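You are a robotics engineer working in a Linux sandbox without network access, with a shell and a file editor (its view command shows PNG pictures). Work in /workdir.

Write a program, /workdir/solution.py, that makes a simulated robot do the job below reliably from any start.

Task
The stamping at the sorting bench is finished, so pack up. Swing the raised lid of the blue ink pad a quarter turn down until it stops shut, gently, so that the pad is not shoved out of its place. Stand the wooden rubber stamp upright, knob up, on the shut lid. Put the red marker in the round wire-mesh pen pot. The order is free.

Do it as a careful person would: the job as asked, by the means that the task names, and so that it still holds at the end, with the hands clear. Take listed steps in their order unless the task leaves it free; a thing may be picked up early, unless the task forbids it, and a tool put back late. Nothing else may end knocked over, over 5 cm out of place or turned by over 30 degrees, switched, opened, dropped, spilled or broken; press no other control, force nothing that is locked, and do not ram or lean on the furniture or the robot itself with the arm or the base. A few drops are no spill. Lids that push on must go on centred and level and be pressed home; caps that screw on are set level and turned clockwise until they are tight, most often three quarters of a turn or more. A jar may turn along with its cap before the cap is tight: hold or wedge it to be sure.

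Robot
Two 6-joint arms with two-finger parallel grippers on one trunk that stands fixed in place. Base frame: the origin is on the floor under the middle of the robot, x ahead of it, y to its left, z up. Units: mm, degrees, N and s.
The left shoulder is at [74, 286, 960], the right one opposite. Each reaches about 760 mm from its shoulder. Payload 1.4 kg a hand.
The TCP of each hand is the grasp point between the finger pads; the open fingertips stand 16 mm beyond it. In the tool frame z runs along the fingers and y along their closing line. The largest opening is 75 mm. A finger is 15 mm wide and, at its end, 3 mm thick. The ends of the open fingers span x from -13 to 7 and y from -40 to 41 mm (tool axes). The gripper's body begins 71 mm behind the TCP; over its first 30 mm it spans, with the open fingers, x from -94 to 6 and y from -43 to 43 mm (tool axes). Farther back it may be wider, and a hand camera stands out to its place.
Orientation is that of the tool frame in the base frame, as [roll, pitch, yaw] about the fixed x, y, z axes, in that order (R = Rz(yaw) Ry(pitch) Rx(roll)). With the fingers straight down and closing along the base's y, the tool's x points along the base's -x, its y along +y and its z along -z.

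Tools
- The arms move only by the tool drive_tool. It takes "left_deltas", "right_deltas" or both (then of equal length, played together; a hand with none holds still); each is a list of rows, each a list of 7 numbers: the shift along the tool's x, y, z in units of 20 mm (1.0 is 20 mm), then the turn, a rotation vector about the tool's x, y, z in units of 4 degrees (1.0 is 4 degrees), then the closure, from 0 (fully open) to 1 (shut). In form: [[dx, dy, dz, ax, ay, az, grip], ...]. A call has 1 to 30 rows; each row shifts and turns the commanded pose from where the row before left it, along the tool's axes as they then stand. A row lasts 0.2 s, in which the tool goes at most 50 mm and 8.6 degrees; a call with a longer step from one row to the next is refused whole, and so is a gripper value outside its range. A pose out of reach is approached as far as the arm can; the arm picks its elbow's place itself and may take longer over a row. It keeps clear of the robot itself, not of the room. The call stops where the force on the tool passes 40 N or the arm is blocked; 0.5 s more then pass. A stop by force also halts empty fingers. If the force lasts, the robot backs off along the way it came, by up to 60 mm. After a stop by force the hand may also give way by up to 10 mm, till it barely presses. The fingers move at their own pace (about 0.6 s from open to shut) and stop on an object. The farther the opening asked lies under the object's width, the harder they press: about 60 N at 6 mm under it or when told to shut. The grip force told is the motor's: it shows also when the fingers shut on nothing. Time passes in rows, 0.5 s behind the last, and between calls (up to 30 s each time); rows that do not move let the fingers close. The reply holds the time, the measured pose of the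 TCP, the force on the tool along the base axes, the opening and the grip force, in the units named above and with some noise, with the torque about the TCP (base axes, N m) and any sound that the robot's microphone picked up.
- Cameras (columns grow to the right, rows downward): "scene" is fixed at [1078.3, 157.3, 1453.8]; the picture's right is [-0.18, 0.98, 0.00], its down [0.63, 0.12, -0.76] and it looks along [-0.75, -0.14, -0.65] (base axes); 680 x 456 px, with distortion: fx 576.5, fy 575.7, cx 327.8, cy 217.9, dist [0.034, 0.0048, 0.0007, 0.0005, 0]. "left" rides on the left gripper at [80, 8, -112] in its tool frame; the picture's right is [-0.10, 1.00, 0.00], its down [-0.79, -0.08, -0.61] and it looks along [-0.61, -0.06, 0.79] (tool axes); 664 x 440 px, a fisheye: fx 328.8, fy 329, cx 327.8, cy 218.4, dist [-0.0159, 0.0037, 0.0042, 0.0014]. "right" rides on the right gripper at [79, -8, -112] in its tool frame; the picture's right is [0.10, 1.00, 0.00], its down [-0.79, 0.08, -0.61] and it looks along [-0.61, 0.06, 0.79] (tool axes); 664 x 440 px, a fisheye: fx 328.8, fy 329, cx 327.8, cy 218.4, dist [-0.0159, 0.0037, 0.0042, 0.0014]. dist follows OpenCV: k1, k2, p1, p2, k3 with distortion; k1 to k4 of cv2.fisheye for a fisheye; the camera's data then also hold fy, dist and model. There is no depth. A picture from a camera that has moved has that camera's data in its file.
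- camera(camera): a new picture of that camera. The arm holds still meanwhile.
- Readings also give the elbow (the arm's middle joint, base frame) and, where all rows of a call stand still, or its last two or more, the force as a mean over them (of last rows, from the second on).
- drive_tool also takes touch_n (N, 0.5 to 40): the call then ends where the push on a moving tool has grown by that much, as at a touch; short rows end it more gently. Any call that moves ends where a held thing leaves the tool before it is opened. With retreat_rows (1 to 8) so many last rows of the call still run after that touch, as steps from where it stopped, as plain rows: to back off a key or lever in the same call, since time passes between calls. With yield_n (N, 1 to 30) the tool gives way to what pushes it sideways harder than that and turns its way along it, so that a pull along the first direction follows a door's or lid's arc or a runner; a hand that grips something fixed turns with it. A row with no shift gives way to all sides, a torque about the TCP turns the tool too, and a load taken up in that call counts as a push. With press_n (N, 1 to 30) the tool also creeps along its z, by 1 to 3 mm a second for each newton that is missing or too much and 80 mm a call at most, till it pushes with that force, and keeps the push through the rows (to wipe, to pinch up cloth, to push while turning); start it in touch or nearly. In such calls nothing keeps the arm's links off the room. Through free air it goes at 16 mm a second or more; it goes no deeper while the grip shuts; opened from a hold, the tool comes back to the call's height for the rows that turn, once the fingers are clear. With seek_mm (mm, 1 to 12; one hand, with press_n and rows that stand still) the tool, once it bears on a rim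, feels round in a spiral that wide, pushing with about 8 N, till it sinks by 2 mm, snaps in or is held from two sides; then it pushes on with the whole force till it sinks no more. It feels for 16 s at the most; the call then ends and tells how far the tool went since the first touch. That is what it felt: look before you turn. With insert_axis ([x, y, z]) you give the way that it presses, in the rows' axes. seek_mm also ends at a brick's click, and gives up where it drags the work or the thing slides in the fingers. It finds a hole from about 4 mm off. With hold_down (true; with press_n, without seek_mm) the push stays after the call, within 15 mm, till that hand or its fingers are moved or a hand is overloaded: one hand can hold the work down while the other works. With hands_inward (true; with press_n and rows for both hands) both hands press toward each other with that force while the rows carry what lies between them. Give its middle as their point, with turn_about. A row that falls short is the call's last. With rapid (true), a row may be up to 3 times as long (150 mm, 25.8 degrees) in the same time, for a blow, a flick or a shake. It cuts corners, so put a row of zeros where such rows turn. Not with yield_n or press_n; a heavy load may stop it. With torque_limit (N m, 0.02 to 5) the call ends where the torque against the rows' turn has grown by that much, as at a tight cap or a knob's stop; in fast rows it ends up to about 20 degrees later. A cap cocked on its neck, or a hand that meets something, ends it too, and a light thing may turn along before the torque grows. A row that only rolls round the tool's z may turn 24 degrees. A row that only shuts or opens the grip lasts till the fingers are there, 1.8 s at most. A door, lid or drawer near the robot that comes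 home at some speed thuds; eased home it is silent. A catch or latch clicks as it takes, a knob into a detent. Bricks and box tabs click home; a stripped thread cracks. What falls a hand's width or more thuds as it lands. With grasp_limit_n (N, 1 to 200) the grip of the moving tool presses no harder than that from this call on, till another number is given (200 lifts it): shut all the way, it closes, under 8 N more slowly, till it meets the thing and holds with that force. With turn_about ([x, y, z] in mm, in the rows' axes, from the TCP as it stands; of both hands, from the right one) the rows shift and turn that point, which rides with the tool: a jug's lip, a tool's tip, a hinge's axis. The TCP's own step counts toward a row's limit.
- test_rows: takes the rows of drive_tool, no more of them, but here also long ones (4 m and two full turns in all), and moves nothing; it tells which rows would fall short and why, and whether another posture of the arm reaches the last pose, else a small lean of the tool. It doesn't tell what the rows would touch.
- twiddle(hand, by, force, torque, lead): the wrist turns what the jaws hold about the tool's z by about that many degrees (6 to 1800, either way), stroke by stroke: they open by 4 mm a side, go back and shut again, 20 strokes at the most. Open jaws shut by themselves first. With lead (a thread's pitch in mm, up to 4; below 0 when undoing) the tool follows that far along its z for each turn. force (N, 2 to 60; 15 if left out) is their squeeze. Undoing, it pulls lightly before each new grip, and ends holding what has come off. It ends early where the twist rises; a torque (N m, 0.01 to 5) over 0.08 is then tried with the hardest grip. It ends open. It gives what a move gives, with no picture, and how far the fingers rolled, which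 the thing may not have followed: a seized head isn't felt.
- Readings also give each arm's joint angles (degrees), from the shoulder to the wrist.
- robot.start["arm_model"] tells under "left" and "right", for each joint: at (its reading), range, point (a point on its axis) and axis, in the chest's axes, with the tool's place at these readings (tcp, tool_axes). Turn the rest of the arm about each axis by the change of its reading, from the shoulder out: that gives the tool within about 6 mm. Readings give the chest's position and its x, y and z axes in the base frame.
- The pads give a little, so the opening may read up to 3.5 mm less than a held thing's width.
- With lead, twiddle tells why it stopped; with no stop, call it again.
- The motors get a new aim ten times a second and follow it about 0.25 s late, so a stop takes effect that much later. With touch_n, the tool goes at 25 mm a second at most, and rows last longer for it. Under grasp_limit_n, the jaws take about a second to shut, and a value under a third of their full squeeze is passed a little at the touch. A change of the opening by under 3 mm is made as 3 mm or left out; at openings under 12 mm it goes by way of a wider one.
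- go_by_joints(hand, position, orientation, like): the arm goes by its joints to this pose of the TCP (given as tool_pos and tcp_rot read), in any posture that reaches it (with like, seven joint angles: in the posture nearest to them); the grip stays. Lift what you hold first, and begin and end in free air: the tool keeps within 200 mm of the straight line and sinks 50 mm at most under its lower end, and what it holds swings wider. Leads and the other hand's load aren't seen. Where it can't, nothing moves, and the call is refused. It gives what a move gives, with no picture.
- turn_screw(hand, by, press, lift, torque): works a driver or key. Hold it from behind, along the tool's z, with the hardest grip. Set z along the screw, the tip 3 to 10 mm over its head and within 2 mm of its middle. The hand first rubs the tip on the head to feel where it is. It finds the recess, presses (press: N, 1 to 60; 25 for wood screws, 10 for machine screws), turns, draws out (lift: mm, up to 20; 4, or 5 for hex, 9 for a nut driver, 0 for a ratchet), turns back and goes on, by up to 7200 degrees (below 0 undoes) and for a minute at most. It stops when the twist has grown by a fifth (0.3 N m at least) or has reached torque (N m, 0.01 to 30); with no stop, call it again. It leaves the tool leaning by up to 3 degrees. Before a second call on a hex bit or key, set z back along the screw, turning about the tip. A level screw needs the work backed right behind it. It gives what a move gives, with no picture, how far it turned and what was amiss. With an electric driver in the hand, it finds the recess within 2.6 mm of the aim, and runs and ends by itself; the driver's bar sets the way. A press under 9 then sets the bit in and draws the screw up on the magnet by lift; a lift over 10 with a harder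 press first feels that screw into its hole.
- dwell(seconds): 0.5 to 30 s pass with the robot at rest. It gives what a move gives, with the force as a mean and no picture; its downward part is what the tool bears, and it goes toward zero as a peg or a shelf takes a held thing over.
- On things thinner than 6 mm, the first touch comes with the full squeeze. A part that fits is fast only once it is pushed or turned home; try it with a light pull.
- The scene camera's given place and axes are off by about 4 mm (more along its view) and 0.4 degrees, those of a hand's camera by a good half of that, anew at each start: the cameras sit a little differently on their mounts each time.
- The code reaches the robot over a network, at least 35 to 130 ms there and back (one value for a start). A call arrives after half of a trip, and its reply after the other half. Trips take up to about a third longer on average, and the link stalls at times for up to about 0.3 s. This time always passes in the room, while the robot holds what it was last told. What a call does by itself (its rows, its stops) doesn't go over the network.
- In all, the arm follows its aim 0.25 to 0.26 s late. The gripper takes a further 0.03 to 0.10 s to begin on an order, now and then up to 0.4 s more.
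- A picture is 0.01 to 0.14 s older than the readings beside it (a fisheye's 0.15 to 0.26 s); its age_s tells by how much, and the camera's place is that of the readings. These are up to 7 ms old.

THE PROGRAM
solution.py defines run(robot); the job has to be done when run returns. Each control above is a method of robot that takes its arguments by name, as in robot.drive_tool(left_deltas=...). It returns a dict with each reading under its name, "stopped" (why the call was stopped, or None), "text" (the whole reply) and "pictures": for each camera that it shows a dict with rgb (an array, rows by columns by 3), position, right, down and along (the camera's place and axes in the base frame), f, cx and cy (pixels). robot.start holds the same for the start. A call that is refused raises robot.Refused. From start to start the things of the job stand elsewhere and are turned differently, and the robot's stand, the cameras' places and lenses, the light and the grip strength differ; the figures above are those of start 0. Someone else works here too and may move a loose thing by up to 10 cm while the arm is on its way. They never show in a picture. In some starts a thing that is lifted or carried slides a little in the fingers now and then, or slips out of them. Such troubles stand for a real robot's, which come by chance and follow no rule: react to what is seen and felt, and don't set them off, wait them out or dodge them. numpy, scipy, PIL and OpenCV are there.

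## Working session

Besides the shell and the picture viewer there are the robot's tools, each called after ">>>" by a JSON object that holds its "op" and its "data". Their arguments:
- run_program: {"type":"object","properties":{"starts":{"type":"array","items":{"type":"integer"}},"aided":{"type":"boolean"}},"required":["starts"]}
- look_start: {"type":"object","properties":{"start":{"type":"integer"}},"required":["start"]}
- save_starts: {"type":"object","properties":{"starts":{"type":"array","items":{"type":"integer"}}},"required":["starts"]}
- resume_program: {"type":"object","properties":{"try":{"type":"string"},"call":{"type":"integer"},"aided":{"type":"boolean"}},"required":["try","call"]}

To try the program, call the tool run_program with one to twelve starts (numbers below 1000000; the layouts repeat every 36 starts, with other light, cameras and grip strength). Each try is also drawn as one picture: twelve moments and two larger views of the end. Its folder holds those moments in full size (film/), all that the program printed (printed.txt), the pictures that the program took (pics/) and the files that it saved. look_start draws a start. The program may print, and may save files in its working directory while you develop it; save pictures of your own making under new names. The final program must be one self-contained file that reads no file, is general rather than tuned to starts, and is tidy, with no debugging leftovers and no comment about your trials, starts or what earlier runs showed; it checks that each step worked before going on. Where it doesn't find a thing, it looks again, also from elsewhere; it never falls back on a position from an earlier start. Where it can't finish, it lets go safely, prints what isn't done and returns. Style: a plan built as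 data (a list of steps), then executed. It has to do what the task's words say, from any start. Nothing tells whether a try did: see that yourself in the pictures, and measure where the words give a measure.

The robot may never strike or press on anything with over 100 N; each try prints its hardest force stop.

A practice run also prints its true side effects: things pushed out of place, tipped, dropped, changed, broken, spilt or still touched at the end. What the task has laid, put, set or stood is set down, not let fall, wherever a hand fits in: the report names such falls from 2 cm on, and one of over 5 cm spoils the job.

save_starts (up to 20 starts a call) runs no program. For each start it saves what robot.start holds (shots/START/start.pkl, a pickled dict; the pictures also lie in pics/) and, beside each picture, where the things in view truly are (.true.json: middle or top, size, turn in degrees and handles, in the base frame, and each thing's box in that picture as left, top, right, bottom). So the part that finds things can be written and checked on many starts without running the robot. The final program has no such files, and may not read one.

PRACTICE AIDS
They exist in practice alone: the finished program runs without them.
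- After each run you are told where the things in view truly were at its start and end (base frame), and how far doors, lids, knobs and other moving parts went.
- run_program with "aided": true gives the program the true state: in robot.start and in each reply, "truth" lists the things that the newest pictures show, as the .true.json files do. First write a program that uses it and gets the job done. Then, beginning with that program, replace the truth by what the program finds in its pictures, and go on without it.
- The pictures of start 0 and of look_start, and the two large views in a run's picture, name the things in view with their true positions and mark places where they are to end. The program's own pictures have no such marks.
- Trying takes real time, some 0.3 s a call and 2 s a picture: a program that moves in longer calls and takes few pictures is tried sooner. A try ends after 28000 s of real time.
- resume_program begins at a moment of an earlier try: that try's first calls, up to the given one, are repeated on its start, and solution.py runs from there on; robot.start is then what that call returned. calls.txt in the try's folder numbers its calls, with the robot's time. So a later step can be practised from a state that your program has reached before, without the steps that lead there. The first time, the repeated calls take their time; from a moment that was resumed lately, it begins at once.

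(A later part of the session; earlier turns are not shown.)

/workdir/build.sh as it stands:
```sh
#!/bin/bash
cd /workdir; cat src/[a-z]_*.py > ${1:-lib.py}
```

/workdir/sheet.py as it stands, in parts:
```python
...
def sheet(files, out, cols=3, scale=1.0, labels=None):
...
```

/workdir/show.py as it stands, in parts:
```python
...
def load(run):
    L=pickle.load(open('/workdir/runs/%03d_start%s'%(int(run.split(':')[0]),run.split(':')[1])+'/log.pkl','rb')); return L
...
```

```bash
cd /workdir && cat src/e_plan.py src/f_job.py
```

```text
# ---------------------------------------------------------------- planning

BENCH, BARRED = "bench", 1000.0
Load = namedtuple("Load", "shape pose")


def grid(*values):
    return [column.ravel() for column in np.meshgrid(*(np.asarray(v, float) for v in values), indexing="ij")]


def separation(poses, other):
    """Millimetres plus degrees."""
    return np.linalg.norm(poses.at - other.at, axis=-1) + np.linalg.norm(turn_vector(poses.axes @ other.axes.T), axis=-1)


def tip_depth(axes):
    """How far the fingertips reach below the TCP."""
    return -(axes[..., 2, :] @ FINGERTIP.T).min(-1)


class Planner:
    """Rates an arm's poses by how near they come to its joints' ends and to the things around."""

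    def __init__(self, arm, things):
        self.arm, self.things = arm, things

    def clearance(self, balls, but=()):
        points = balls[..., :3]
        gaps = [solid.distance(points) for solid in TRUNK]
        if BENCH not in but:
            gaps.append(points[..., 2] - BENCH_Z)
        for name, thing in self.things.items():
            if name not in but:
                gaps += [solid.distance(thing.pose.inner(points)) for solid in thing.shape.solids]
        return (np.min(gaps, axis=0) - balls[..., 3]).min(-1)

    def strain(self, poses, opening, touching=(), load=None):
        """A cost for each pose, BARRED or more where it won't do. Only fingertips and load may near what is named."""
        angles, slack = self.arm.linkage.inverse(self.arm.as_read(poses))
        cost, able = np.full(slack.shape, np.inf), slack > -1
        if not able.any():
            return cost
        hand, links = self.arm.linkage.balls(angles[able], opening)
        held = (load.shape.name,) if load else ()
        gaps = [self.clearance(hand[:, :2 * TIP_BALLS], (*touching, *held)), self.clearance(hand[:, 2 * TIP_BALLS:], held),
                self.clearance(links[:, 4:], held),
                np.linalg.norm(links[..., :3] - hand[:, -1:, :3], axis=-1).min(-1) - links[0, 0, 3] - hand[0, -1, 3]]
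        if load:
            gaps.append(self.clearance(carried(poses[able], carried(load.pose, load.shape.balls)), (*touching, *held)))
        gaps, slack = np.array(gaps), slack[able]
        cost[able] = np.square(np.maximum(28 - gaps, 0) / 12).sum(0) + np.square(np.maximum(16 - slack, 0) / 7)
        cost[able] += BARRED * ((gaps.min(0) < 1) | (slack < 1.5))
        return cost

    def route(self, start, end, opening, load):
        """A fine path between two poses: straight or by the joints, as low as is safe."""
        linkage, shares = self.arm.linkage, np.linspace(0, 1, 25)
        options = []
        for lift, by_joints in product((0, 25, 50, 80, 120, 170), (False, True)):
            level = min(start.at[2], end.at[2]) + lift
            a, b = (pose.shifted(max(level - pose.at[2], 0) * Z) for pose in (start, end))
            ends = linkage.inverse(Pose.stack([a, b]))[0]
            across = linkage.forward(ends[0] + np.outer(shares, ends[1] - ends[0]))[0] if by_joints else a.toward(b, shares)
            legs = [start.toward(a, shares[:-1:4]), across, b.toward(end, shares[4::4])]
            path = Pose(np.vstack([leg.at for leg in legs]), np.vstack([leg.axes for leg in legs]))
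            costs = self.strain(path, opening, (), load)
            gone, left = (separation(path, pose) for pose in (start, end))
            excess = costs - np.maximum(min(costs[0], 2 * BARRED) * (gone < 90), min(costs[-1], 2 * BARRED) * (left < 12))
            if abs(np.diff(linkage.inverse(path)[0], axis=0)).max() < 25:
                options.append((excess.max() + lift / 60 + 0.2 * by_joints, path))
        cost, path = min(options, key=lambda option: option[0], default=(np.inf, None))
        if cost > BARRED / 2:
            raise Setback(f"the {self.arm.side} arm has no free way")
        return path

    def vantage(self, near, sighting, opening, load):
        """A pose with the axes of the one given and close to it, from which the hand's camera sees the thing well."""
        x, y, z = grid(np.arange(-140, 141, 20), np.arange(-140, 141, 20), np.arange(0, 121, 20))
        poses = near.shifted(np.column_stack([x, y, z]))
        points = sighting.pose.outer(sighting.shape.template(sighting.pose.inner(near.backed(200).at), 12).points)
        rays = poses.inverse().outer(points) - self.arm.camera.at
        lengths = np.linalg.norm(rays, axis=-1)
        rays /= lengths[..., None]
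        across, down, along = np.moveaxis(rays @ self.arm.camera.axes, -1, 0)
        seen = (along > 0.62) & (abs(down) < 0.5)
        screens = np.vstack([*both_fingers(FINGER_BALLS, opening), HAND_BALLS[:8]])
        if load:
            screens = np.vstack([screens, carried(load.pose, load.shape.balls)])
        offsets = screens[:, :3] - self.arm.camera.at
        seen &= np.all(rays @ unit(offsets).T < np.cos(np.arcsin(screens[:, 3] / np.linalg.norm(offsets, axis=1))), axis=-1)
        cost = 8 * (1 - seen.mean(1)) + (np.hypot(x, y) + z) / 100 + np.maximum(185 - lengths.mean(1), 0) / 25
        cost += np.linalg.norm(poses.at - self.arm.pose.at, axis=1) / 500
        best = np.argsort(cost)[:300]
        cost = cost[best] + self.strain(poses[best], opening, (), load)
        return poses[best[cost.argmin()]] if cost.min() < BARRED else near


# Each kind of handling gives its choices as arrays of poses with a cost of their own.

PUSH_RADIUS = 52.0


def push_path(pad, axes, angles):
    """Tool poses that take the shut fingertips round the hinge, for each choice of axes and each angle over the pad."""
    angles = np.radians(angles)[:, None]
    tips = pad.outer([0, Pad.HALF_WIDTH, Pad.TOP] + PUSH_RADIUS * (np.sin(angles) * Z - np.cos(angles) * Y))
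    at = tips - (axes @ [0, 0, 16.0] * [1, 1, 0] - np.multiply.outer(tip_depth(axes), Z))[..., None, :]
    return Pose(at, axes[..., None, :, :])


def push_start(lid_angle):
    return min(lid_angle + 42, 165)


def plan_push(planner, pad):
    """The cost and the tool's axes of the best way for this arm to swing the lid shut."""
    x, y, _ = pad.pose.at - planner.arm.base
    swing, pitch, roll = grid(range(-60, 61, 20), range(0, 51, 10), range(-90, 91, 30))
    axes = hand_axes(np.degrees(np.arctan2(y, x)) + swing, pitch, roll)
    path = push_path(pad.pose, axes, np.linspace(push_start(pad.shape.lid_angle), 0, 6))
    lying = Planner(planner.arm, {**planner.things, Pad.name: pad._replace(shape=SHUT_PAD)})
    cost = lying.strain(path, 0, (Pad.name, BENCH)).max(1) + planner.strain(path[:, 0], 0, (Pad.name,))
    cost += planner.strain(path[:, 0].shifted(50 * Z), 0)
    flanks = np.array([[7, 0, -20], [-34, 0, -20], [0, 12, -20], [0, -12, -20]]) - 16 * Z
    flanks = flanks @ np.swapaxes(axes, 1, 2)
    overhang = np.max(flanks @ -pad.pose.axes[:, 1] / np.maximum(flanks[..., 2], 1), axis=1)
    cost += 1.5 * np.square(np.maximum(overhang, 0)) + np.square(pitch / 45) + np.square(swing / 120) + np.square(roll / 120)
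    return cost.min(), axes[cost.argmin()]


def stamp_grasps(stamp):
    """Round the knob, a little deep; no deeper than the bench lets the fingertips go."""
    heading, pitch = grid(range(0, 360, 15), range(0, 51, 10))
    axes = hand_axes(heading, pitch)
    at = stamp.outer(Stamp.KNOB) + 4 * axes[:, :, 2] + 7 * axes[:, :, 0]
    at[:, 2] = np.maximum(at[:, 2], stamp.outer(Stamp.KNOB)[2] - Stamp.KNOB_RADIUS + 1 + tip_depth(axes))
    return Pose(at, axes), np.square(pitch / 45) + 20 * np.square(axes[:, :, 1] @ stamp.axes[:, 2])


def marker_grasps(marker):
    """Across the barrel near either end, with the fingertips on the bench."""
    along, pitch, flip = grid([24, 34, 44, 112], np.arange(-40, 41, 5), [0, 180])
    x, y, _ = marker.axes[:, 2]
    axes = hand_axes(np.degrees(np.arctan2(y, x)) + flip, pitch)
    at = marker.outer(np.outer(along, Z)) - 11 * axes[:, :, 2]
    at[:, 2] = marker.outer(np.outer(along, Z))[:, 2] - Marker.RADIUS + tip_depth(axes)
    return Pose(at, axes), np.square(pitch / 45) + np.minimum(abs(along - 34) / 30, 1)


def on_lid(pad):
    """The stamp upright in the middle of the lid, best with its block along the pad."""
    yaw = np.arange(0, 360, 15.0)
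    goals = pad @ Pose(Pad.TOP * Z, turn(Z, yaw))
    return goals, goals.shifted(22 * Z), 1.2 * np.square(np.sin(np.radians(yaw)))


def in_pot(pot):
    """The marker on the pot's floor, either end down and near upright; it enters by the middle of the rim."""
    lean, bearing, spin, flip = grid([0, 9, 18], range(0, 360, 45), range(0, 360, 15), [0, 1])
    lean, bearing, spin, flip = (column[(lean > 0) | (bearing == 0)] for column in (lean, bearing, spin, flip))
    axes = turn(Z, bearing) @ turn(Y, lean) @ turn(Z, spin)
    ends = Pose(np.outer(flip, Z) * Marker.LENGTH, turn(X, 180 * flip))
    feet = pot.at + 4 * Z - axes[:, :, 2] * [1, 1, 0] * Pot.HEIGHT / 2
    return Pose(feet, axes) @ ends, Pose(pot.at + (Pot.HEIGHT + 24) * Z, axes) @ ends, np.square(lean / 14)


def set_down_cost(planner, load, goals, entries, target, opening):
    hands = goals @ load.pose.inverse()
    cost = planner.strain(entries @ load.pose.inverse(), opening, (target,), load)
    able = cost < BARRED
    cost[able] += planner.strain(hands[able], opening, (target, BENCH), load)
    cost[able] += planner.strain(hands[able].backed(45), opening, (load.shape.name,)) / 2
    return cost


def pick_cost(planner, grasps, name, opening):
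    lifted = grasps.shifted(45 * Z)
    return planner.strain(grasps, opening, (name, BENCH)) + planner.strain(lifted, opening, (name,))


# ---------------------------------------------------------------- the job

# How a thing is taken and where it goes: openings to take it and to let it go, and its width in the grip.
Errand = namedtuple("Errand", "name grasps target goals wide free width")
MARKER_TO_POT = Errand(Marker.name, marker_grasps, Pot.name, in_pot, 44.0, 36.0, (8.0, 19.0))
STAMP_TO_LID = Errand(Stamp.name, stamp_grasps, Pad.name, on_lid, 66.0, 56.0, (24.0, 37.0))


class Job:
    def __init__(self, robot):
        self.robot, self.things = robot, {}
        self.arms = [Arm(robot, side) for side in ("left", "right")]

    # ---- moving about

    def planner(self, arm):
        return Planner(arm, self.things)

    def travel(self, arm, target, opening=None):
        opening = arm.opening if opening is None else opening
        path = self.planner(arm).route(arm.pose, target, max(opening, arm.width), arm.load)
        arm.follow(arm.as_read(path), 22 if arm.load else 35, opening)

    def park(self, *arms):
        for arm in arms:
            heading = 50 * np.sign(arm.base[1])
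            home = Pose([*(arm.base + turn(Z, heading) @ X * 270)[:2], 1020], hand_axes(heading, 15))
            if np.linalg.norm(arm.pose.at - home.at) > 40:
                self.travel(arm, home, OPEN)

    def take_turn(self, arm):
        self.park(*(other for other in self.arms if other is not arm))

    # ---- looking

    def view(self, arm=None):
        camera = arm.side if arm else "scene"
        picture = self.robot.camera(camera=camera)["pictures"][camera]
        if arm:
            arm.reading = camera_pose(picture) @ arm.camera.inverse()
        view = View(picture, arm.reading.at if arm else None)
        for other in self.arms:
            if other is arm:
                view.hide_hulls(arm.reading.outer(hull) for hull in (*both_fingers(FINGER_HULL, arm.width), PALM_HULL))
            else:
                view.hide_balls(np.vstack(other.linkage.balls(other.angles, other.width)))
        return view

    def survey(self):
        view = self.view()
        for shape in (OPEN_PAD, STAMP, MARKER, POT):
            self.things[shape.name] = view.find(shape)[0]

    def look(self, arm, name, radius, level=BENCH_Z):
        """Find a thing anew with a hand's camera; tell how far it is from where it was thought to be."""
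        old = self.things[name]
        found = self.view(arm).find(old.shape, old.place, radius, level, 6 if radius > 40 else 3)
        if not found or found[0].score < 0.2:
            raise Setback(f"the {name} is not where it was")
        self.things[name] = new = found[0]
        arm.skew = arm.reading.axes.T @ new.tilt @ arm.reading.axes
        return np.linalg.norm(new.place - old.place)

    def inspect(self, arm, name, near, opening=None):
        opening = arm.opening if opening is None else opening
        self.travel(arm, self.planner(arm).vantage(near, self.things[name], max(opening, arm.width if arm.load else 0), arm.load), opening)
        return self.look(arm, name, 130)

    # ---- the lid

    def shut_lid(self):
        plans = [(*plan_push(self.planner(arm), self.things[Pad.name]), arm) for arm in self.arms]
        cost, axes, arm = min(plans, key=lambda plan: plan[0])
        self.take_turn(arm)

        def arc():
            pad = self.things[Pad.name]
            return push_path(pad.pose, axes, np.linspace(push_start(pad.shape.lid_angle), 12, 24))

        self.inspect(arm, Pad.name, arc()[0].shifted(90 * Z), OPEN)
        cost, axes = plan_push(self.planner(arm), self.things[Pad.name])
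        self.inspect(arm, Pad.name, arc()[0].shifted(55 * Z), OPEN)
        self.travel(arm, arc()[0].shifted(50 * Z), 0.0)
        arm.settle(arc()[0], 3)
        arm.follow(arm.aim_for(arc()), 5)
        pad = self.things[Pad.name] = self.things[Pad.name]._replace(shape=SHUT_PAD)
        arm.lower(push_path(pad.pose, axes, [0])[0], 12)
        arm.line(arm.pose.shifted(60 * Z))
        self.inspect(arm, Pad.name, arm.pose.shifted(20 * Z), OPEN)

    # ---- carrying

    def plan_carry(self, arm, errand):
        """The cost of this arm's best way to run an errand, and its grasp."""
        planner, thing = self.planner(arm), self.things[errand.name]
        grasps, cost = errand.grasps(thing.pose)
        cost = cost + pick_cost(planner, grasps, errand.name, errand.wide)
        goals, entries, goal_cost = errand.goals(self.things[errand.target].pose)
        best = np.inf, None
        for i in np.argsort(cost):
            if cost[i] >= min(best[0], BARRED):
                break
            load = Load(thing.shape, grasps[i].inverse() @ thing.pose)
            total = cost[i] + np.min(goal_cost + set_down_cost(planner, load, goals, entries, errand.target, errand.free))
            best = min(best, (total, grasps[i]), key=lambda plan: plan[0])
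        return best

    def plan_set_down(self, arm, errand):
        goals, entries, cost = errand.goals(self.things[errand.target].pose)
        cost = cost + set_down_cost(self.planner(arm), arm.load, goals, entries, errand.target, errand.free)
        cost += np.linalg.norm(turn_vector((goals @ arm.load.pose.inverse()).axes @ arm.pose.axes.T), axis=1) / 60
        i = cost.argmin()
        return goals[i] @ arm.load.pose.inverse(), entries[i] @ arm.load.pose.inverse()

    def pick(self, errand):
        plans = [(*self.plan_carry(arm, errand), arm) for arm in self.arms]
        cost, grasp, arm = min(plans, key=lambda plan: plan[0])
        self.take_turn(arm)
        self.inspect(arm, errand.name, grasp.shifted(100 * Z), OPEN)
        for height in (45, 25):
            cost, grasp = self.plan_carry(arm, errand)
            if height > 30:
                self.travel(arm, grasp.shifted(height * Z), errand.wide)
            else:
                arm.settle(grasp.shifted(height * Z), 3)
            self.look(arm, errand.name, 20)
        cost, grasp = self.plan_carry(arm, errand)
        if errand is MARKER_TO_POT:
            arm.lower(grasp, 10)
        else:
            arm.settle(grasp.shifted(15 * Z), 2)
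            arm.settle(grasp, 2)
        arm.grip(0.0, 6)
        thing = self.things.pop(errand.name)
        held = arm.pose.inverse() @ thing.pose
        arm.load = Load(thing.shape, held)
        arm.line(arm.pose.shifted(55 * Z), 10)
        self.view(arm)
        return arm

    def carry(self, errand):
        arm = self.pick(errand)
        goal, entry = self.plan_set_down(arm, errand)
        self.inspect(arm, errand.target, entry)
        goal, entry = self.plan_set_down(arm, errand)
        self.travel(arm, entry)
        arm.settle(entry, 3)
        self.view(arm)
        self.view()
        arm.lower(goal, 15)
        self.view(arm)
        self.view()
        arm.grip(errand.free, 6)
        self.things[errand.name] = Sighting(arm.load.shape, arm.pose @ arm.load.pose, 0, np.eye(3))
        arm.load = None
        arm.line(arm.pose.backed(50), 10)
        self.view(arm)
        arm.line(arm.pose.shifted(50 * Z), 20, OPEN)
        self.view(arm)


def run(robot):
    job = Job(robot)
    job.park(*job.arms)
    job.survey()
    job.shut_lid()
    job.carry(MARKER_TO_POT)
    job.carry(STAMP_TO_LID)
    job.park(*job.arms)
    job.view()
```

```bash
cd /workdir && cat devlog.py dev.py show.py; cat t_plan.py t_scene.py t7.py
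```

```text
# ======== development only
import pickle, time, traceback, sys
LOG = dict(views=[], moves=[], notes=[])
TRUE = {}
def _true_pose(shape):
    t = TRUE.get(shape.name)
    if t is None: return None
    c = np.array(t['centre'], float)
    if shape.name == 'red marker':
        R = turn(Z, t['yaw'] + 90); return Pose(np.array([*c[:2], 720]) + R @ X * 7.75, R) @ shape.rest
    return Pose(np.array([*c[:2], t['foot_top_z'][0]]), turn(Z, t['yaw']))
def _pp(p): return (np.array(p.at), np.array(p.axes))
class _Spy:
    def __init__(s, robot): s.robot, s.start, s.Refused, s.n, s.t = robot, robot.start, robot.Refused, 0, 0; s.note(robot.start)
    def note(s, r):
        tr = r.get('truth')
        if tr:
            for t in (tr['things'] if isinstance(tr, dict) and 'things' in tr else tr): TRUE[t['name']] = t
    def camera(s, **k):
        s.n += 1; r = s.robot.camera(**k); s.note(r); s.last = r; return r
    def drive_tool(s, **k):
        s.n += 1; r = s.robot.drive_tool(**k); s.t = r['t']
        side = 'left' if 'left_deltas' in k else 'right'
        a = [x for x in JOB.arms if x.side == side][0]
        LOG['moves'].append(dict(n=s.n, t=r['t'], side=side, aim=_pp(a.aim), rows=len(k[side + '_deltas']), pos=r[side + '_tool_pos'], rot=r[side + '_tcp_rot'], F=r[side + '_contact_force'],
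            w=r[side + '_gripper_width'], g=r[side + '_grasp_force'], q=r[side + '_joint angles'], stopped=r['stopped'], where=[f.name for f in traceback.extract_stack()[-7:-1] if f.name not in ('drive', 'follow', 'wrap')],
            extra={k: v for k, v in r.items() if not k.startswith(('left_', 'right_', 'right joints', 'left joints', 'chest')) and k not in ('text', 't', 'stopped', 'truth', 'pictures')}))
        return r
    def __getattr__(s, n): return getattr(s.robot, n)
_init = Job.__init__
def _i(self, robot):
    global JOB; JOB = self; _init(self, robot)
Job.__init__ = _i
_view = Job.view
def _v(self, arm=None, *a, **k):
    v = _view(self, arm, *a, **k)
    p = dict(v.picture); p['rgb'] = cv2.imencode('.png', np.asarray(p['rgb'], np.uint8))[1]
    v.entry = dict(n=self.robot.n, t=self.robot.t, cam=arm.side if arm else 'scene', picture=p, tcp=v.tcp, blind=np.packbits(v.blind), truth=self.robot.last.get('truth'), finds=[],
        arms={a.side: dict(reading=_pp(a.reading), skew=a.skew, width=a.width, angles=a.angles, load=a.load and (a.load.shape.name, _pp(a.load.pose))) for a in self.arms},
        things={n: (_pp(s.pose), getattr(s.shape, 'lid_angle', None)) for n, s in self.things.items()}, where=[f.name for f in traceback.extract_stack()[-5:-1]])
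    LOG['views'].append(v.entry); return v
Job.view = _v
_find = View.find
def _f(self, shape, *a, **k):
    t0 = time.process_time(); f = _find(self, shape, *a, **k); q = _true_pose(shape)
    if hasattr(self, 'entry'):
        self.entry['finds'].append(dict(name=shape.name, lid=getattr(shape, 'lid_angle', None), rest=_pp(shape.rest), args=(a, k), found=[(_pp(s.pose), s.score, s.tilt) for s in f]))
        s = f"  #{self.entry['n']} {self.entry['cam']} {shape.name[-6:]}{getattr(shape, 'lid_angle', '')} " + ' '.join(f'{x.score:.2f}' for x in f[:4])
        if f: s += f" at {f[0].place.round().astype(int).tolist()} tilt {turn_vector(f[0].tilt)[:2].round(1).tolist()}"
        if f and q is not None: s += f" err {(f[0].place - q.outer(shape.key_spot)).round().astype(int).tolist()} {turn_vector(f[0].pose.axes @ q.axes.T)[2]:.0f}"
        print(s + f' {time.process_time() - t0:.1f}s')
    return f
View.find = _f
if CHEAT:
    def _survey(self):
        self.view()
        for shape in (OPEN_PAD, STAMP, MARKER, POT): self.things[shape.name] = Sighting(shape, _true_pose(shape).shifted(np.array([8, -8, 0])), 1, np.eye(3))
    Job.survey = _survey
_run = run
def run(robot):
    try: _run(_Spy(robot))
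    except Exception: traceback.print_exc(file=sys.stdout)
    finally: pickle.dump(LOG, open('log.pkl', 'wb'))
import pickle, json, time, sys
from lib import *
from sheet import sheet
def truth(i):
    T={}
    for c in ['left','right','scene']:
        for t in json.load(open(f'/workdir/shots/{i}/pics/000_{c}.true.json'))['things']: T[t['name']]=t
    return T
def true_pose(T,shape):
    t=T[shape.name]; c=np.array(t['centre'],float)
    if shape.name=='red marker':
        R=turn(Z,t['yaw']+90); return Pose(np.array([*c[:2],720])+R@X*7.75,R)@shape.rest
    return Pose(np.array([*c[:2],720.]),turn(Z,t['yaw']))
def draw(v,shape,pose,r=None,size=400,gain=1.4,spots=True):
    t=shape.template(pose.inner(v.camera.at),3.5)
    u,w=v.project(pose.outer(t.points)); cx,cy=int((u.min()+u.max())/2),int((w.min()+w.max())/2)
    r=r or int(max(np.ptp(u),np.ptp(w))/2*1.25)+3; s=size/(2*r)
    M=np.array([[s,0,size/2-s*cx],[0,s,size/2-s*cy]])
    im=cv2.warpAffine(np.clip(v.picture['rgb'][:,:,::-1]*gain,0,255).astype(np.uint8),M,(size,size),flags=cv2.INTER_CUBIC)
    for a,b in zip(u,w): cv2.circle(im,(int(round(s*(a-cx)+size/2)),int(round(s*(b-cy)+size/2))),1,(0,255,0),-1)
    if spots:
        u,w=v.project(pose.outer(t.spots))
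        for a,b,c in zip(u,w,t.colours): cv2.drawMarker(im,(int(s*(a-cx)+size/2),int(s*(b-cy)+size/2)),{WOOD:(0,0,255),RED:(0,255,255),WHITE:(255,0,0),GREY:(255,255,255),BLUE:(255,255,0)}[c],0,5)
    return im
def perr(shape,p,q):
    d=p.outer(shape.key_spot)-q.outer(shape.key_spot); y=turn_vector(p.axes@q.axes.T)[2]
    per=360 if shape in (OPEN_PAD,MARKER) else 180
    return d, (0 if shape is POT else (y+per/2)%per-per/2)
"""show.py RUN moves [from to] | views [n,...]"""
from dev import *
import glob
def load(run):
    L=pickle.load(open('/workdir/runs/%03d_start%s'%(int(run.split(':')[0]),run.split(':')[1])+'/log.pkl','rb')); return L
def pic(e):
    p=dict(e['picture']); p['rgb']=cv2.imdecode(p['rgb'],1); return p
def blind(e,p): return np.unpackbits(e['blind'])[:p['rgb'].shape[0]*p['rgb'].shape[1]].reshape(p['rgb'].shape[:2]).astype(bool)
def mkview(e,mask=True):
    p=pic(e); v=View(p,e['tcp'])
    if mask: v.hide(blind(e,p))
    return v
def shape_of(f):
    if f['name']=='ink pad': return Pad(f['lid'])
    if f['name']=='rubber stamp': return STAMP
    return {'red marker':MARKER,'pen pot':POT}[f['name']]
def Light(p): return Lens(p,camera_pose(p))
def seen_pose(e,x):
    p=Pose(*x[0]); c=e['tcp'] if e['tcp'] is not None else np.zeros(3)
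    if e['tcp'] is None: return p
    return Pose(c+x[2].T@(p.at-c),x[2].T@p.axes)
def render(e,gain=1.3):
    p=pic(e); v=Light(p); im=np.clip(p['rgb'][:,:,::-1]*gain,0,255).astype(np.uint8).copy()
    cs,_=cv2.findContours(blind(e,p).astype(np.uint8),cv2.RETR_LIST,cv2.CHAIN_APPROX_NONE); cv2.drawContours(im,cs,-1,(255,0,255),1)
    def dots(sh,pose,col):
        t=sh.template(pose.inner(v.camera.at),3.5)
        for a,b in zip(*v.project(pose.outer(t.points))): cv2.circle(im,(int(round(a)),int(round(b))),1,col,-1)
    for f in e['finds']:
        if f['found']: dots(shape_of(f),seen_pose(e,f['found'][0]),(0,255,0))
    for a in e['arms'].values():
        if a['load']:
            pose=Pose(a['reading'][0],a['reading'][1]@a['skew'])@Pose(*a['load'][1])
            if e['cam']!='scene': pose=Pose(*a['reading'])@Pose(*a['load'][1])
            dots(MARKER if 'marker' in a['load'][0] else STAMP,pose,(0,255,255))
    return im
if __name__=='__main__':
    L=load(sys.argv[1])
    if sys.argv[2]=='moves':
        lo,hi=(map(int,sys.argv[3:5]) if len(sys.argv)>3 else (0,9999))
        for m in L['moves']:
            if lo<=m['n']<=hi:
                R=Rotation.from_euler('xyz',m['rot'],degrees=True).as_matrix()
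                print(m['n'],m['t'],m['side'][0],m['rows'],'/'.join(m['where'][-3:]),m['pos'],'lag',(m['pos']-m['aim'][0]).round(1).tolist(),f"{np.linalg.norm(turn_vector(R@m['aim'][1].T)):.1f}",'F',np.round(m['F']).astype(int).tolist(),'w',m['w'],m['stopped'] or '',m['extra'] or '')
    else:
        ns=eval(sys.argv[3]) if len(sys.argv)>3 and sys.argv[3] else None
        E=[e for e in L['views'] if ns is None or e['n'] in ns]
        sc=float(sys.argv[4]) if len(sys.argv)>4 else (0.5 if len(E)>9 else 0.75 if len(E)>4 else 1)
        sheet([render(e) for e in E],'v/s.png',cols=4 if sc<=0.5 else 3 if sc<1 else 2,scale=sc,labels=[f"{e['n']} {e['cam']} {e['where'][-1]}" for e in E]); print([e['n'] for e in E])
from dev import *
class FakeRobot:
    def __init__(s,i): s.start=pickle.load(open(f'shots/{i}/start.pkl','rb'))
def world(i,jit=None):
    T=truth(i); return {s.name:Sighting(s,true_pose(T,s),1,np.eye(3)) for s in [OPEN_PAD,STAMP,MARKER,POT]}
def desc(a,p):
    q,sl=a.linkage.inverse(p); return f"{q.round().astype(int).tolist()} tilt {np.degrees(np.arccos(-p.axes[2,2])):.0f}"
if __name__=='__main__':
  for i in eval(sys.argv[1]):
    r=FakeRobot(i); W=world(i); s=f'{i}: '; t0=time.time()
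    A=[Arm(r,h) for h in ('left','right')]
    if i==0:
        for a in A: print(a.linkage.inverse(a.reading),a.angles, a.camera.at)
    s+='push '+' '.join(f'{plan_push(Planner(a,W),W[Pad.name])[0]:.1f}' for a in A)
    W[Pad.name]=W[Pad.name]._replace(shape=SHUT_PAD)
    for sh,gr,go,tg,op in [(MARKER,marker_grasps,in_pot,Pot.name,45),(STAMP,stamp_grasps,on_lid,Pad.name,65)]:
        s+=' | '+sh.name[-6:]; best=None
        for a in A:
            P=Planner(a,W); G,c=gr(W[sh.name].pose); c=c+pick_cost(P,G,sh.name,op); k=np.argsort(c)[:30]; k=k[np.isfinite(c[k])]
            if not len(k): s+=' nopick'; continue
            goals,ent,gc=go(W[tg].pose); H=G[k].inverse()@W[sh.name].pose
            C=set_down_cost(P,H,sh,goals,ent,tg,40)+gc+c[k,None]; g,f=np.unravel_index(C.argmin(),C.shape)
            s+=f' {C.min():.1f}({c[k[g]]:.1f})'
            if best is None or C.min()<best[0]: best=(C.min(),desc(a,G[k[g]])+' > '+(desc(a,goals[f]@H[g].inverse())+f' gc{gc[f]:.1f}' if sh is MARKER else ''))
        s+=' '+(best[1] if best else '')
    print(s,f'{time.time()-t0:.1f}s',flush=True)
from dev import *
import multiprocessing as mp
cv2.setNumThreads(1)
def one(i):
    st=pickle.load(open(f'shots/{i}/start.pkl','rb')); T=truth(i)
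    t0=time.time(); v=View(st['pictures']['scene']); s=f'{i} {time.time()-t0:.1f}s '
    for sh in [OPEN_PAD,STAMP,MARKER,POT]:
        t0=time.time(); f=v.find(sh); q=true_pose(T,sh)
        if not f: s+='| NONE '; continue
        d,y=perr(sh,f[0].pose,q)
        wrong=[x.score for x in f if np.linalg.norm(perr(sh,x.pose,q)[0])>25 or abs(perr(sh,x.pose,q)[1])>25]
        bad='!!' if np.linalg.norm(d)>25 or abs(y)>15 else ''
        s+=f'| {bad}{f[0].score:.2f}/{max(wrong+[0]):.2f} {d[0]:.0f},{d[1]:.0f},{y:.0f} {time.time()-t0:.1f}s '
    return s
if __name__=='__main__':
    with mp.Pool(2) as p:
        for s in p.imap(one,eval(sys.argv[1])): print(s,flush=True)
from t_plan import *
for i in range(36):
    r=FakeRobot(i); out=[]
    for h in ('left','right'):
        a=Arm(r,h); P=Planner(a,{})
        heading = 50 * np.sign(a.base[1])
        home = Pose([*(a.base + turn(Z, heading) @ X * 230)[:2], 1020], hand_axes(heading, 0))
        try: P.route(a.pose,home,75,None); ok=''
        except Setback: ok='FAIL'
        out.append(f'{a.pose.at.round()} {a.angles} {P.strain(Pose.stack([a.pose,home]),75).round(1)} {ok}')
    if i<3 or 'FAIL' in str(out): print(i,*out)
print(a.linkage.range)
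```

View /workdir/start0/pics/000_scene.png

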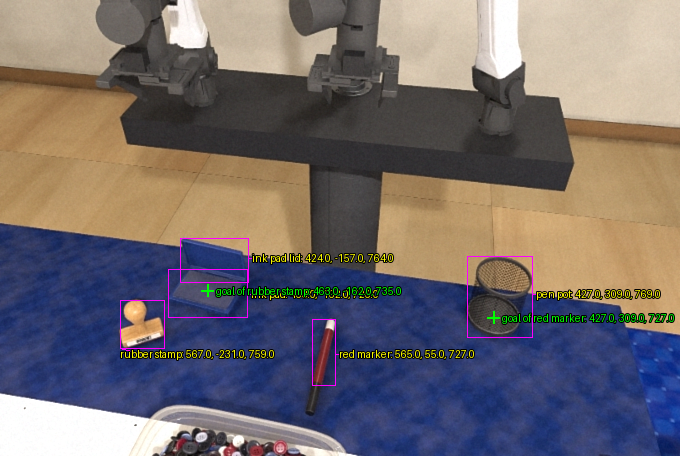

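```bash
cd /workdir && cat shots/0/pics/000_scene.true.json | head -c 2500; echo; ls runs; cat sheet.py; python - <<'E'
import json
for i in range(36):
    T={}
    for c in ['left','right','scene']:
        for t in json.load(open(f'/workdir/shots/{i}/pics/000_{c}.true.json'))['things']: T[t['name']]=t
    print(i,' | '.join(f"{n[-6:]} {round(t['centre'][0])},{round(t['centre'][1])} {t['yaw']:.0f}" for n,t in sorted(T.items())))
E
```

```text
{"time_s": 0.0, "things": [{"name": "ink pad lid", "centre": [424.0, -157.0, 764.0], "handles": [[430.0, -158.0, 800.0]], "moves": "turns", "axis": [-0.13, -0.99, 0.0], "pivot": [427.0, -158.0, 728.0], "now": 85.0, "shut_open": [0.0, 180.0], "box": [180, 238, 248, 282]}, {"name": "rubber stamp", "centre": [567.0, -231.0, 759.0], "size": [62.0, 32.0, 78.0], "yaw": 124.0, "tilt": 0, "foot_top_z": [720.0, 798.0], "handles": [[567.0, -231.0, 781.0]], "box": [120, 300, 164, 348]}, {"name": "ink pad", "centre": [463.0, -162.0, 726.0], "size": [110.0, 72.0, 12.0], "yaw": 83.0, "tilt": 0, "foot_top_z": [720.0, 732.0], "box": [168, 269, 247, 317]}, {"name": "red marker", "centre": [565.0, 55.0, 727.0], "size": [14.0, 14.0, 149.0], "yaw": -90.0, "tilt": 90, "foot_top_z": [719.0, 736.0], "box": [312, 319, 335, 385]}, {"name": "pen pot", "centre": [427.0, 309.0, 769.0], "size": [80.0, 80.0, 98.0], "yaw": -148.0, "tilt": 0, "foot_top_z": [720.0, 818.0], "box": [467, 256, 532, 337]}]}
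003_start0
004_start0
005_start0
005_start5
005_start9
006_start0
006_start9
007_start0
007_start7
007_start9
008_start18
008_start23
008_start7
008_start9
009_start1
009_start2
009_start3
009_start4
009_start5
009_start6
009_start7
009_start8
import sys, cv2, numpy as np
def sheet(files, out, cols=3, scale=1.0, labels=None):
    ims=[]
    for i,f in enumerate(files):
        im=cv2.imread(f) if isinstance(f,str) else f.copy()
        if scale!=1: im=cv2.resize(im,None,fx=scale,fy=scale,interpolation=cv2.INTER_AREA if scale<1 else cv2.INTER_CUBIC)
        cv2.putText(im,str(labels[i] if labels else (f if isinstance(f,str) else i)),(5,16),0,0.5,(0,255,255),1)
        ims.append(im)
    h=max(i.shape[0] for i in ims); w=max(i.shape[1] for i in ims)
    rows=(len(ims)+cols-1)//cols
    S=np.zeros((rows*h,cols*w,3),np.uint8)
    for i,im in enumerate(ims): S[i//cols*h:i//cols*h+im.shape[0], i%cols*w:i%cols*w+im.shape[1]]=im
    cv2.imwrite(out,S)Traceback (most recent call last):
  File "<stdin>", line 6, in <module>
  File "<stdin>", line 6, in <genexpr>
KeyError: 'yaw'
```

```bash
cd /workdir && python - <<'E'
import json
for i in range(36):
    T={}
    for c in ['left','right','scene']:
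        for t in json.load(open(f'/workdir/shots/{i}/pics/000_{c}.true.json'))['things']: T[t['name']]=t
    print(i,' | '.join(f"{n[-6:]} {round(t['centre'][0])},{round(t['centre'][1])} {t['yaw']:.0f}" for n,t in sorted(T.items()) if 'yaw' in t))
E
export OMP_NUM_THREADS=1 OPENBLAS_NUM_THREADS=1; python - <<'E'
from sheet import sheet
sheet([f'/workdir/shots/{i}/pics/000_scene.png' for i in range(0,36,3)],'/workdir/v/s.png',cols=4,scale=0.6,labels=list(range(0,36,3)))
E
```

```text
0 nk pad 463,-162 83 | en pot 427,309 -148 | marker 565,55 -90 |  stamp 567,-231 124
1 nk pad 544,-98 -9 | en pot 436,238 91 | marker 565,5 -90 |  stamp 424,-219 -111
2 nk pad 601,-45 -154 | en pot 436,207 -167 | marker 565,55 -90 |  stamp 430,-339 -74
3 nk pad 459,-14 72 | er cap 532,105 -90 | en pot 518,249 79 | marker 465,105 -90 |  stamp 354,-43 -63
4 nk pad 433,-155 150 | er cap 531,55 -90 | en pot 484,246 -96 | marker 465,55 -90 |  stamp 333,-266 80
5 nk pad 527,-40 109 | er cap 581,55 -90 | en pot 574,161 133 | marker 515,55 -90 |  stamp 374,-112 70
6 nk pad 462,-84 -125 | er cap 531,55 -90 | en pot 459,165 -129 | marker 465,55 -90 |  stamp 410,-252 90
7 nk pad 418,-126 -87 | er cap 531,5 -90 | en pot 500,90 180 | marker 465,5 -90 |  stamp 328,-165 150
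8 nk pad 528,-207 -21 | er cap 581,55 -90 | en pot 380,176 -64 | marker 515,55 -90 |  stamp 346,-276 -171
9 nk pad 496,-94 2 | er cap 532,105 -90 | en pot 389,275 102 | marker 465,105 -90 |  stamp 314,-197 -63
10 nk pad 596,-149 86 | en pot 471,187 58 | marker 614,-45 -90 |  stamp 438,-238 -116
11 nk pad 494,-119 34 | en pot 415,285 -61 | marker 565,55 -90 |  stamp 451,-308 70
12 nk pad 607,-105 161 | en pot 434,108 10 | marker 565,5 -90 |  stamp 469,-380 -21
13 nk pad 223,-457 147 | er cap 450,-372 -135 | ar tub 523,-536 -137 | en pot 467,-70 7 | marker 403,-325 -135 |  stamp 139,-519 -116
14 nk pad 538,-245 179 | en pot 356,122 -130 | marker 515,55 -90 |  stamp 377,-172 3
15 nk pad 353,-377 -173 | button 621,-433 -112 | er cap 485,-337 -135 | ar tub 559,-501 -137 | en pot 499,-8 -156 | marker 438,-290 -135 |  stamp 264,-460 74
16 nk pad 572,-119 138 | en pot 448,184 -180 | marker 565,55 -90 |  stamp 427,-262 146
17 nk pad 475,-128 107 | er cap 582,105 -90 | en pot 559,280 -1 | marker 515,105 -90 |  stamp 366,-25 109
18 nk pad 429,-174 -87 | er cap 531,5 -90 | en pot 350,139 -155 | marker 465,5 -90 |  stamp 332,-325 -75
19 nk pad 500,-133 0 | er cap 581,55 -90 | en pot 347,146 17 | marker 515,55 -90 |  stamp 351,-317 153
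20 nk pad 277,-433 -32 | er cap 450,-372 -135 | ar tub 523,-536 -137 | en pot 453,-42 -102 | marker 403,-325 -135 |  stamp 166,-522 46
21 nk pad 584,-43 142 | er cap 631,55 -90 | en pot 476,330 -85 | marker 565,55 -90 |  stamp 536,-239 -96
22 nk pad 537,-14 -143 | er cap 582,105 -90 | en pot 496,242 57 | marker 515,105 -90 |  stamp 377,-84 128
23 nk pad 528,-233 -90 | en pot 422,99 52 | marker 565,5 -90 |  stamp 388,-290 69
24 nk pad 562,-110 -5 | en pot 470,274 -116 | marker 615,55 -90 |  stamp 440,-207 -170
25 nk pad 530,-181 -145 | er cap 532,105 -90 | en pot 490,282 84 | marker 465,105 -90 |  stamp 306,-258 -93
26 nk pad 477,-46 -171 | er cap 581,55 -90 | en pot 343,68 -8 | marker 515,55 -90 |  stamp 341,-180 -147
27 nk pad 540,-102 48 | er cap 581,5 -90 | en pot 464,115 -61 | marker 515,5 -90 |  stamp 348,-175 -170
28 nk pad 642,-254 -5 | en pot 578,188 123 | marker 565,5 -90 |  stamp 531,-203 162
29 nk pad 483,-227 117 | er cap 581,55 -90 | en pot 517,140 -131 | marker 515,55 -90 |  stamp 352,-193 -131
30 nk pad 571,-94 -26 | er cap 581,55 -90 | en pot 421,152 -63 | marker 515,55 -90 |  stamp 349,-77 -38
31 nk pad 537,-204 -125 | er cap 581,55 -90 | en pot 486,292 -129 | marker 515,55 -90 |  stamp 371,-265 0
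32 nk pad 570,-90 10 | er cap 581,55 -90 | en pot 494,213 12 | marker 515,55 -90 |  stamp 329,-319 82
33 nk pad 445,-128 157 | er cap 581,5 -90 | en pot 502,137 18 | marker 515,5 -90 |  stamp 419,-333 10
34 nk pad 423,-39 170 | er cap 532,105 -90 | en pot 299,128 -152 | marker 465,105 -90 |  stamp 453,-222 15
35 nk pad 513,-30 -11 | er cap 532,105 -90 | en pot 478,209 136 | marker 465,105 -90 |  stamp 443,-224 66
```

View /workdir/v/s.png

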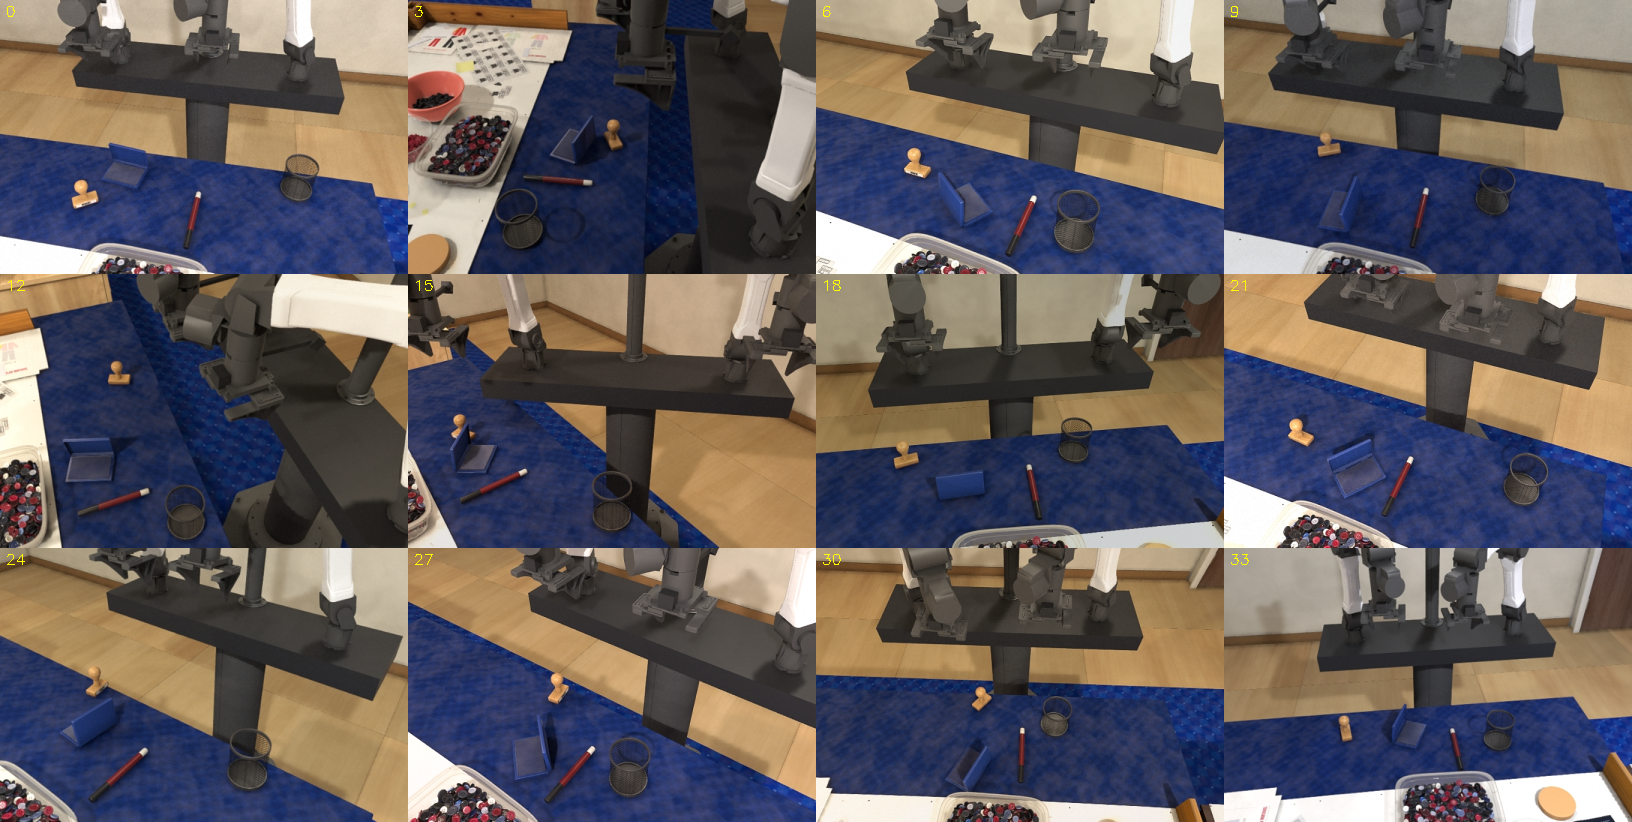

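```bash
cd /workdir && export OMP_NUM_THREADS=1 OPENBLAS_NUM_THREADS=1 && ./build.sh && sed -i 's/BLUE:(255,255,0)/TIN:(255,255,0),CLOTH:(255,128,0)/' dev.py && sed -i "s/v=View(st\['pictures'\]\['scene'\])/p=st['pictures']['scene']; v=View(p,camera_pose(p))/" t_scene.py && time python t_scene.py "range(36)"
```

```text
0 0.9s | 0.66/0.48 -5,-4,-0 7.3s | 0.68/0.38 -4,-5,-0 0.9s | 0.82/0.13 -4,-4,-0 0.4s | 0.55/0.14 -4,-2,0 0.2s 
1 0.8s | 0.69/0.39 3,5,1 8.5s | 0.74/0.00 0,1,0 1.0s | 0.83/0.17 1,3,0 0.4s | 0.63/0.13 3,3,0 0.2s 
2 0.5s | 0.70/0.43 -7,2,-0 8.0s | 0.77/0.31 -7,1,-0 0.6s | 0.84/0.36 -9,1,0 0.4s | 0.65/0.15 -8,0,0 0.2s 
3 0.5s | 0.65/0.38 2,4,1 6.4s | 0.72/0.00 4,2,1 0.9s | 0.80/0.36 2,4,0 0.5s | 0.55/0.19 1,6,0 0.3s 
4 0.4s | 0.64/0.41 -12,0,0 8.0s | 0.69/0.20 -14,-1,-0 0.6s | 0.81/0.15 -11,2,-0 0.4s | 0.61/0.14 -8,3,0 0.2s 
5 0.6s | 0.67/0.44 2,-1,0 9.2s | 0.74/0.20 2,-1,-1 0.6s | 0.83/0.17 2,-2,-0 0.3s | 0.63/0.14 4,-2,0 0.2s 
6 0.4s | 0.65/0.42 9,7,0 6.8s | 0.72/0.27 6,5,-0 0.8s | 0.82/0.16 6,7,0 0.5s | 0.65/0.14 9,7,0 0.2s 
7 0.5s | 0.62/0.00 -4,-8,-1 7.4s | 0.68/0.24 -8,-9,0 1.0s | 0.80/0.16 -6,-8,-0 0.5s | 0.64/0.13 -4,-8,0 0.2s 
8 0.7s | 0.67/0.39 -6,-4,1 7.6s | 0.50/0.22 -5,-8,2 0.8s | 0.80/0.14 -8,-8,0 0.4s | 0.39/0.15 -9,-9,0 0.2s 
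9 0.5s | 0.60/0.42 -4,-7,-0 7.6s | 0.61/0.00 -9,-13,-1 0.6s | 0.82/0.15 -4,-9,-0 0.5s | 0.63/0.17 -1,-7,0 0.2s 
10 0.4s | 0.60/0.40 1,3,0 5.6s | 0.62/0.14 -1,3,2 0.9s | 0.78/0.36 2,5,-1 0.4s | 0.48/0.14 1,6,0 0.2s 
11 0.5s | 0.71/0.43 -7,-1,-0 8.4s | 0.71/0.00 -6,-4,2 0.6s | 0.84/0.15 -6,-2,-0 0.7s | 0.50/0.14 -3,-2,0 0.2s 
12 0.5s | 0.65/0.44 2,-2,0 4.7s | 0.71/0.00 2,-7,0 0.8s | 0.83/0.33 2,-2,0 0.5s | 0.62/0.13 1,-2,0 0.4s 
13 0.8s | 0.62/0.44 1,-3,0 7.9s | 0.33/0.27 2,-2,-2 1.0s | 0.80/0.14 2,-2,-0 1.0s | 0.62/0.13 5,-4,0 0.3s 
14 0.5s | 0.63/0.42 -3,-7,1 8.5s | 0.74/0.28 -2,-8,3 0.9s | 0.85/0.15 -3,-6,0 0.4s | 0.53/0.14 -1,-6,0 0.2s 
15 0.8s | 0.53/0.36 12,-3,0 3.7s | !!0.34/0.13 17,-0,21 1.0s | 0.81/0.15 13,-0,1 0.7s | 0.59/0.13 11,-2,0 0.5s 
16 0.5s | 0.64/0.54 -2,-13,0 7.8s | 0.60/0.18 -9,-18,3 1.0s | 0.80/0.13 -4,-10,-0 0.6s | 0.65/0.16 -2,-9,0 0.3s 
17 0.7s | 0.66/0.41 1,-8,-0 8.1s | 0.73/0.23 0,-9,0 0.6s | 0.79/0.17 0,-9,-0 0.3s | 0.67/0.14 1,-11,0 0.2s 
18 0.6s | 0.67/0.25 -6,1,1 6.1s | 0.62/0.00 -9,1,0 0.8s | 0.79/0.34 -11,3,-0 0.4s | 0.47/0.16 -12,2,0 0.2s 
19 0.6s | 0.63/0.40 9,4,-0 6.7s | 0.46/0.13 10,3,-1 0.9s | 0.80/0.17 8,3,-0 0.8s | 0.44/0.15 10,2,0 0.3s 
20 0.5s | 0.57/0.41 -5,0,0 4.0s | 0.70/0.37 -5,-0,0 0.8s | 0.78/0.34 -7,1,-0 0.6s | 0.48/0.16 -7,-1,0 0.2s 
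21 0.5s | 0.66/0.42 -9,3,0 6.3s | 0.72/0.18 -11,1,-1 0.9s | 0.82/0.30 -11,4,-0 0.4s | 0.61/0.14 -9,4,0 0.2s 
22 0.5s | 0.64/0.42 -3,-2,1 8.9s | 0.70/0.18 -3,-7,-0 0.5s | 0.82/0.32 -4,-3,0 0.4s | 0.61/0.14 -4,-4,0 0.2s 
23 0.7s | 0.60/0.37 8,-1,1 7.8s | 0.44/0.15 6,-1,-2 1.4s | 0.84/0.15 6,-0,-0 0.6s | 0.51/0.15 9,-1,0 0.2s 
24 0.5s | 0.65/0.38 5,-5,0 5.7s | 0.46/0.20 4,-8,2 0.9s | 0.84/0.34 4,-8,0 0.4s | 0.60/0.13 7,-4,0 0.2s 
25 0.7s | 0.52/0.42 2,-12,0 7.9s | 0.76/0.32 3,-13,1 0.8s | 0.70/0.34 0,-15,-1 0.5s | 0.54/0.17 -1,-21,0 0.2s 
26 1.0s | 0.61/0.37 8,-3,1 11.7s | 0.71/0.28 8,-2,-1 0.7s | 0.81/0.17 7,-2,0 0.4s | 0.59/0.14 6,-3,0 0.3s 
27 0.5s | 0.68/0.52 11,9,1 8.3s | 0.64/0.31 13,7,3 0.6s | 0.83/0.16 9,7,0 0.5s | 0.65/0.16 10,6,0 0.2s 
28 0.6s | 0.53/0.35 -3,3,-0 6.1s | 0.68/0.21 -3,-2,1 1.1s | 0.79/0.33 -2,-3,-0 0.8s | 0.67/0.14 1,-5,0 0.2s 
29 0.6s | 0.64/0.46 -4,9,1 8.0s | 0.50/0.16 -5,8,-0 1.0s | 0.76/0.16 -7,10,-0 0.4s | 0.65/0.14 -3,8,0 0.2s 
30 0.6s | 0.59/0.34 5,-6,1 6.2s | 0.76/0.23 2,-9,3 0.8s | 0.83/0.34 3,-8,0 0.4s | 0.59/0.14 1,-7,0 0.2s 
31 0.6s | 0.57/0.37 0,-11,0 7.7s | 0.69/0.41 -3,-14,-0 0.9s | 0.79/0.34 -1,-10,0 0.4s | 0.64/0.13 1,-6,0 0.2s 
32 0.5s | 0.50/0.36 -14,-3,-0 6.9s | 0.38/0.13 -15,-7,-0 0.9s | 0.82/0.15 -12,-3,0 0.5s | 0.69/0.15 -10,-3,0 0.2s 
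33 0.7s | 0.65/0.41 4,10,0 6.9s | 0.75/0.39 6,12,0 0.8s | 0.76/0.33 2,11,-0 0.5s | 0.65/0.14 5,10,0 0.2s 
34 0.5s | 0.72/0.61 5,-2,-0 9.1s | 0.80/0.22 6,-2,-0 0.6s | 0.76/0.32 6,-1,-0 0.3s | 0.59/0.15 5,-2,0 0.2s 
35 0.5s | 0.53/0.29 -4,2,-0 9.0s | 0.80/0.20 -8,-2,-1 0.8s | 0.80/0.15 -6,2,-0 0.5s | 0.59/0.15 -3,3,0 0.2s 
real	2m56.028s
user	5m0.285s
sys	0m4.137s
```

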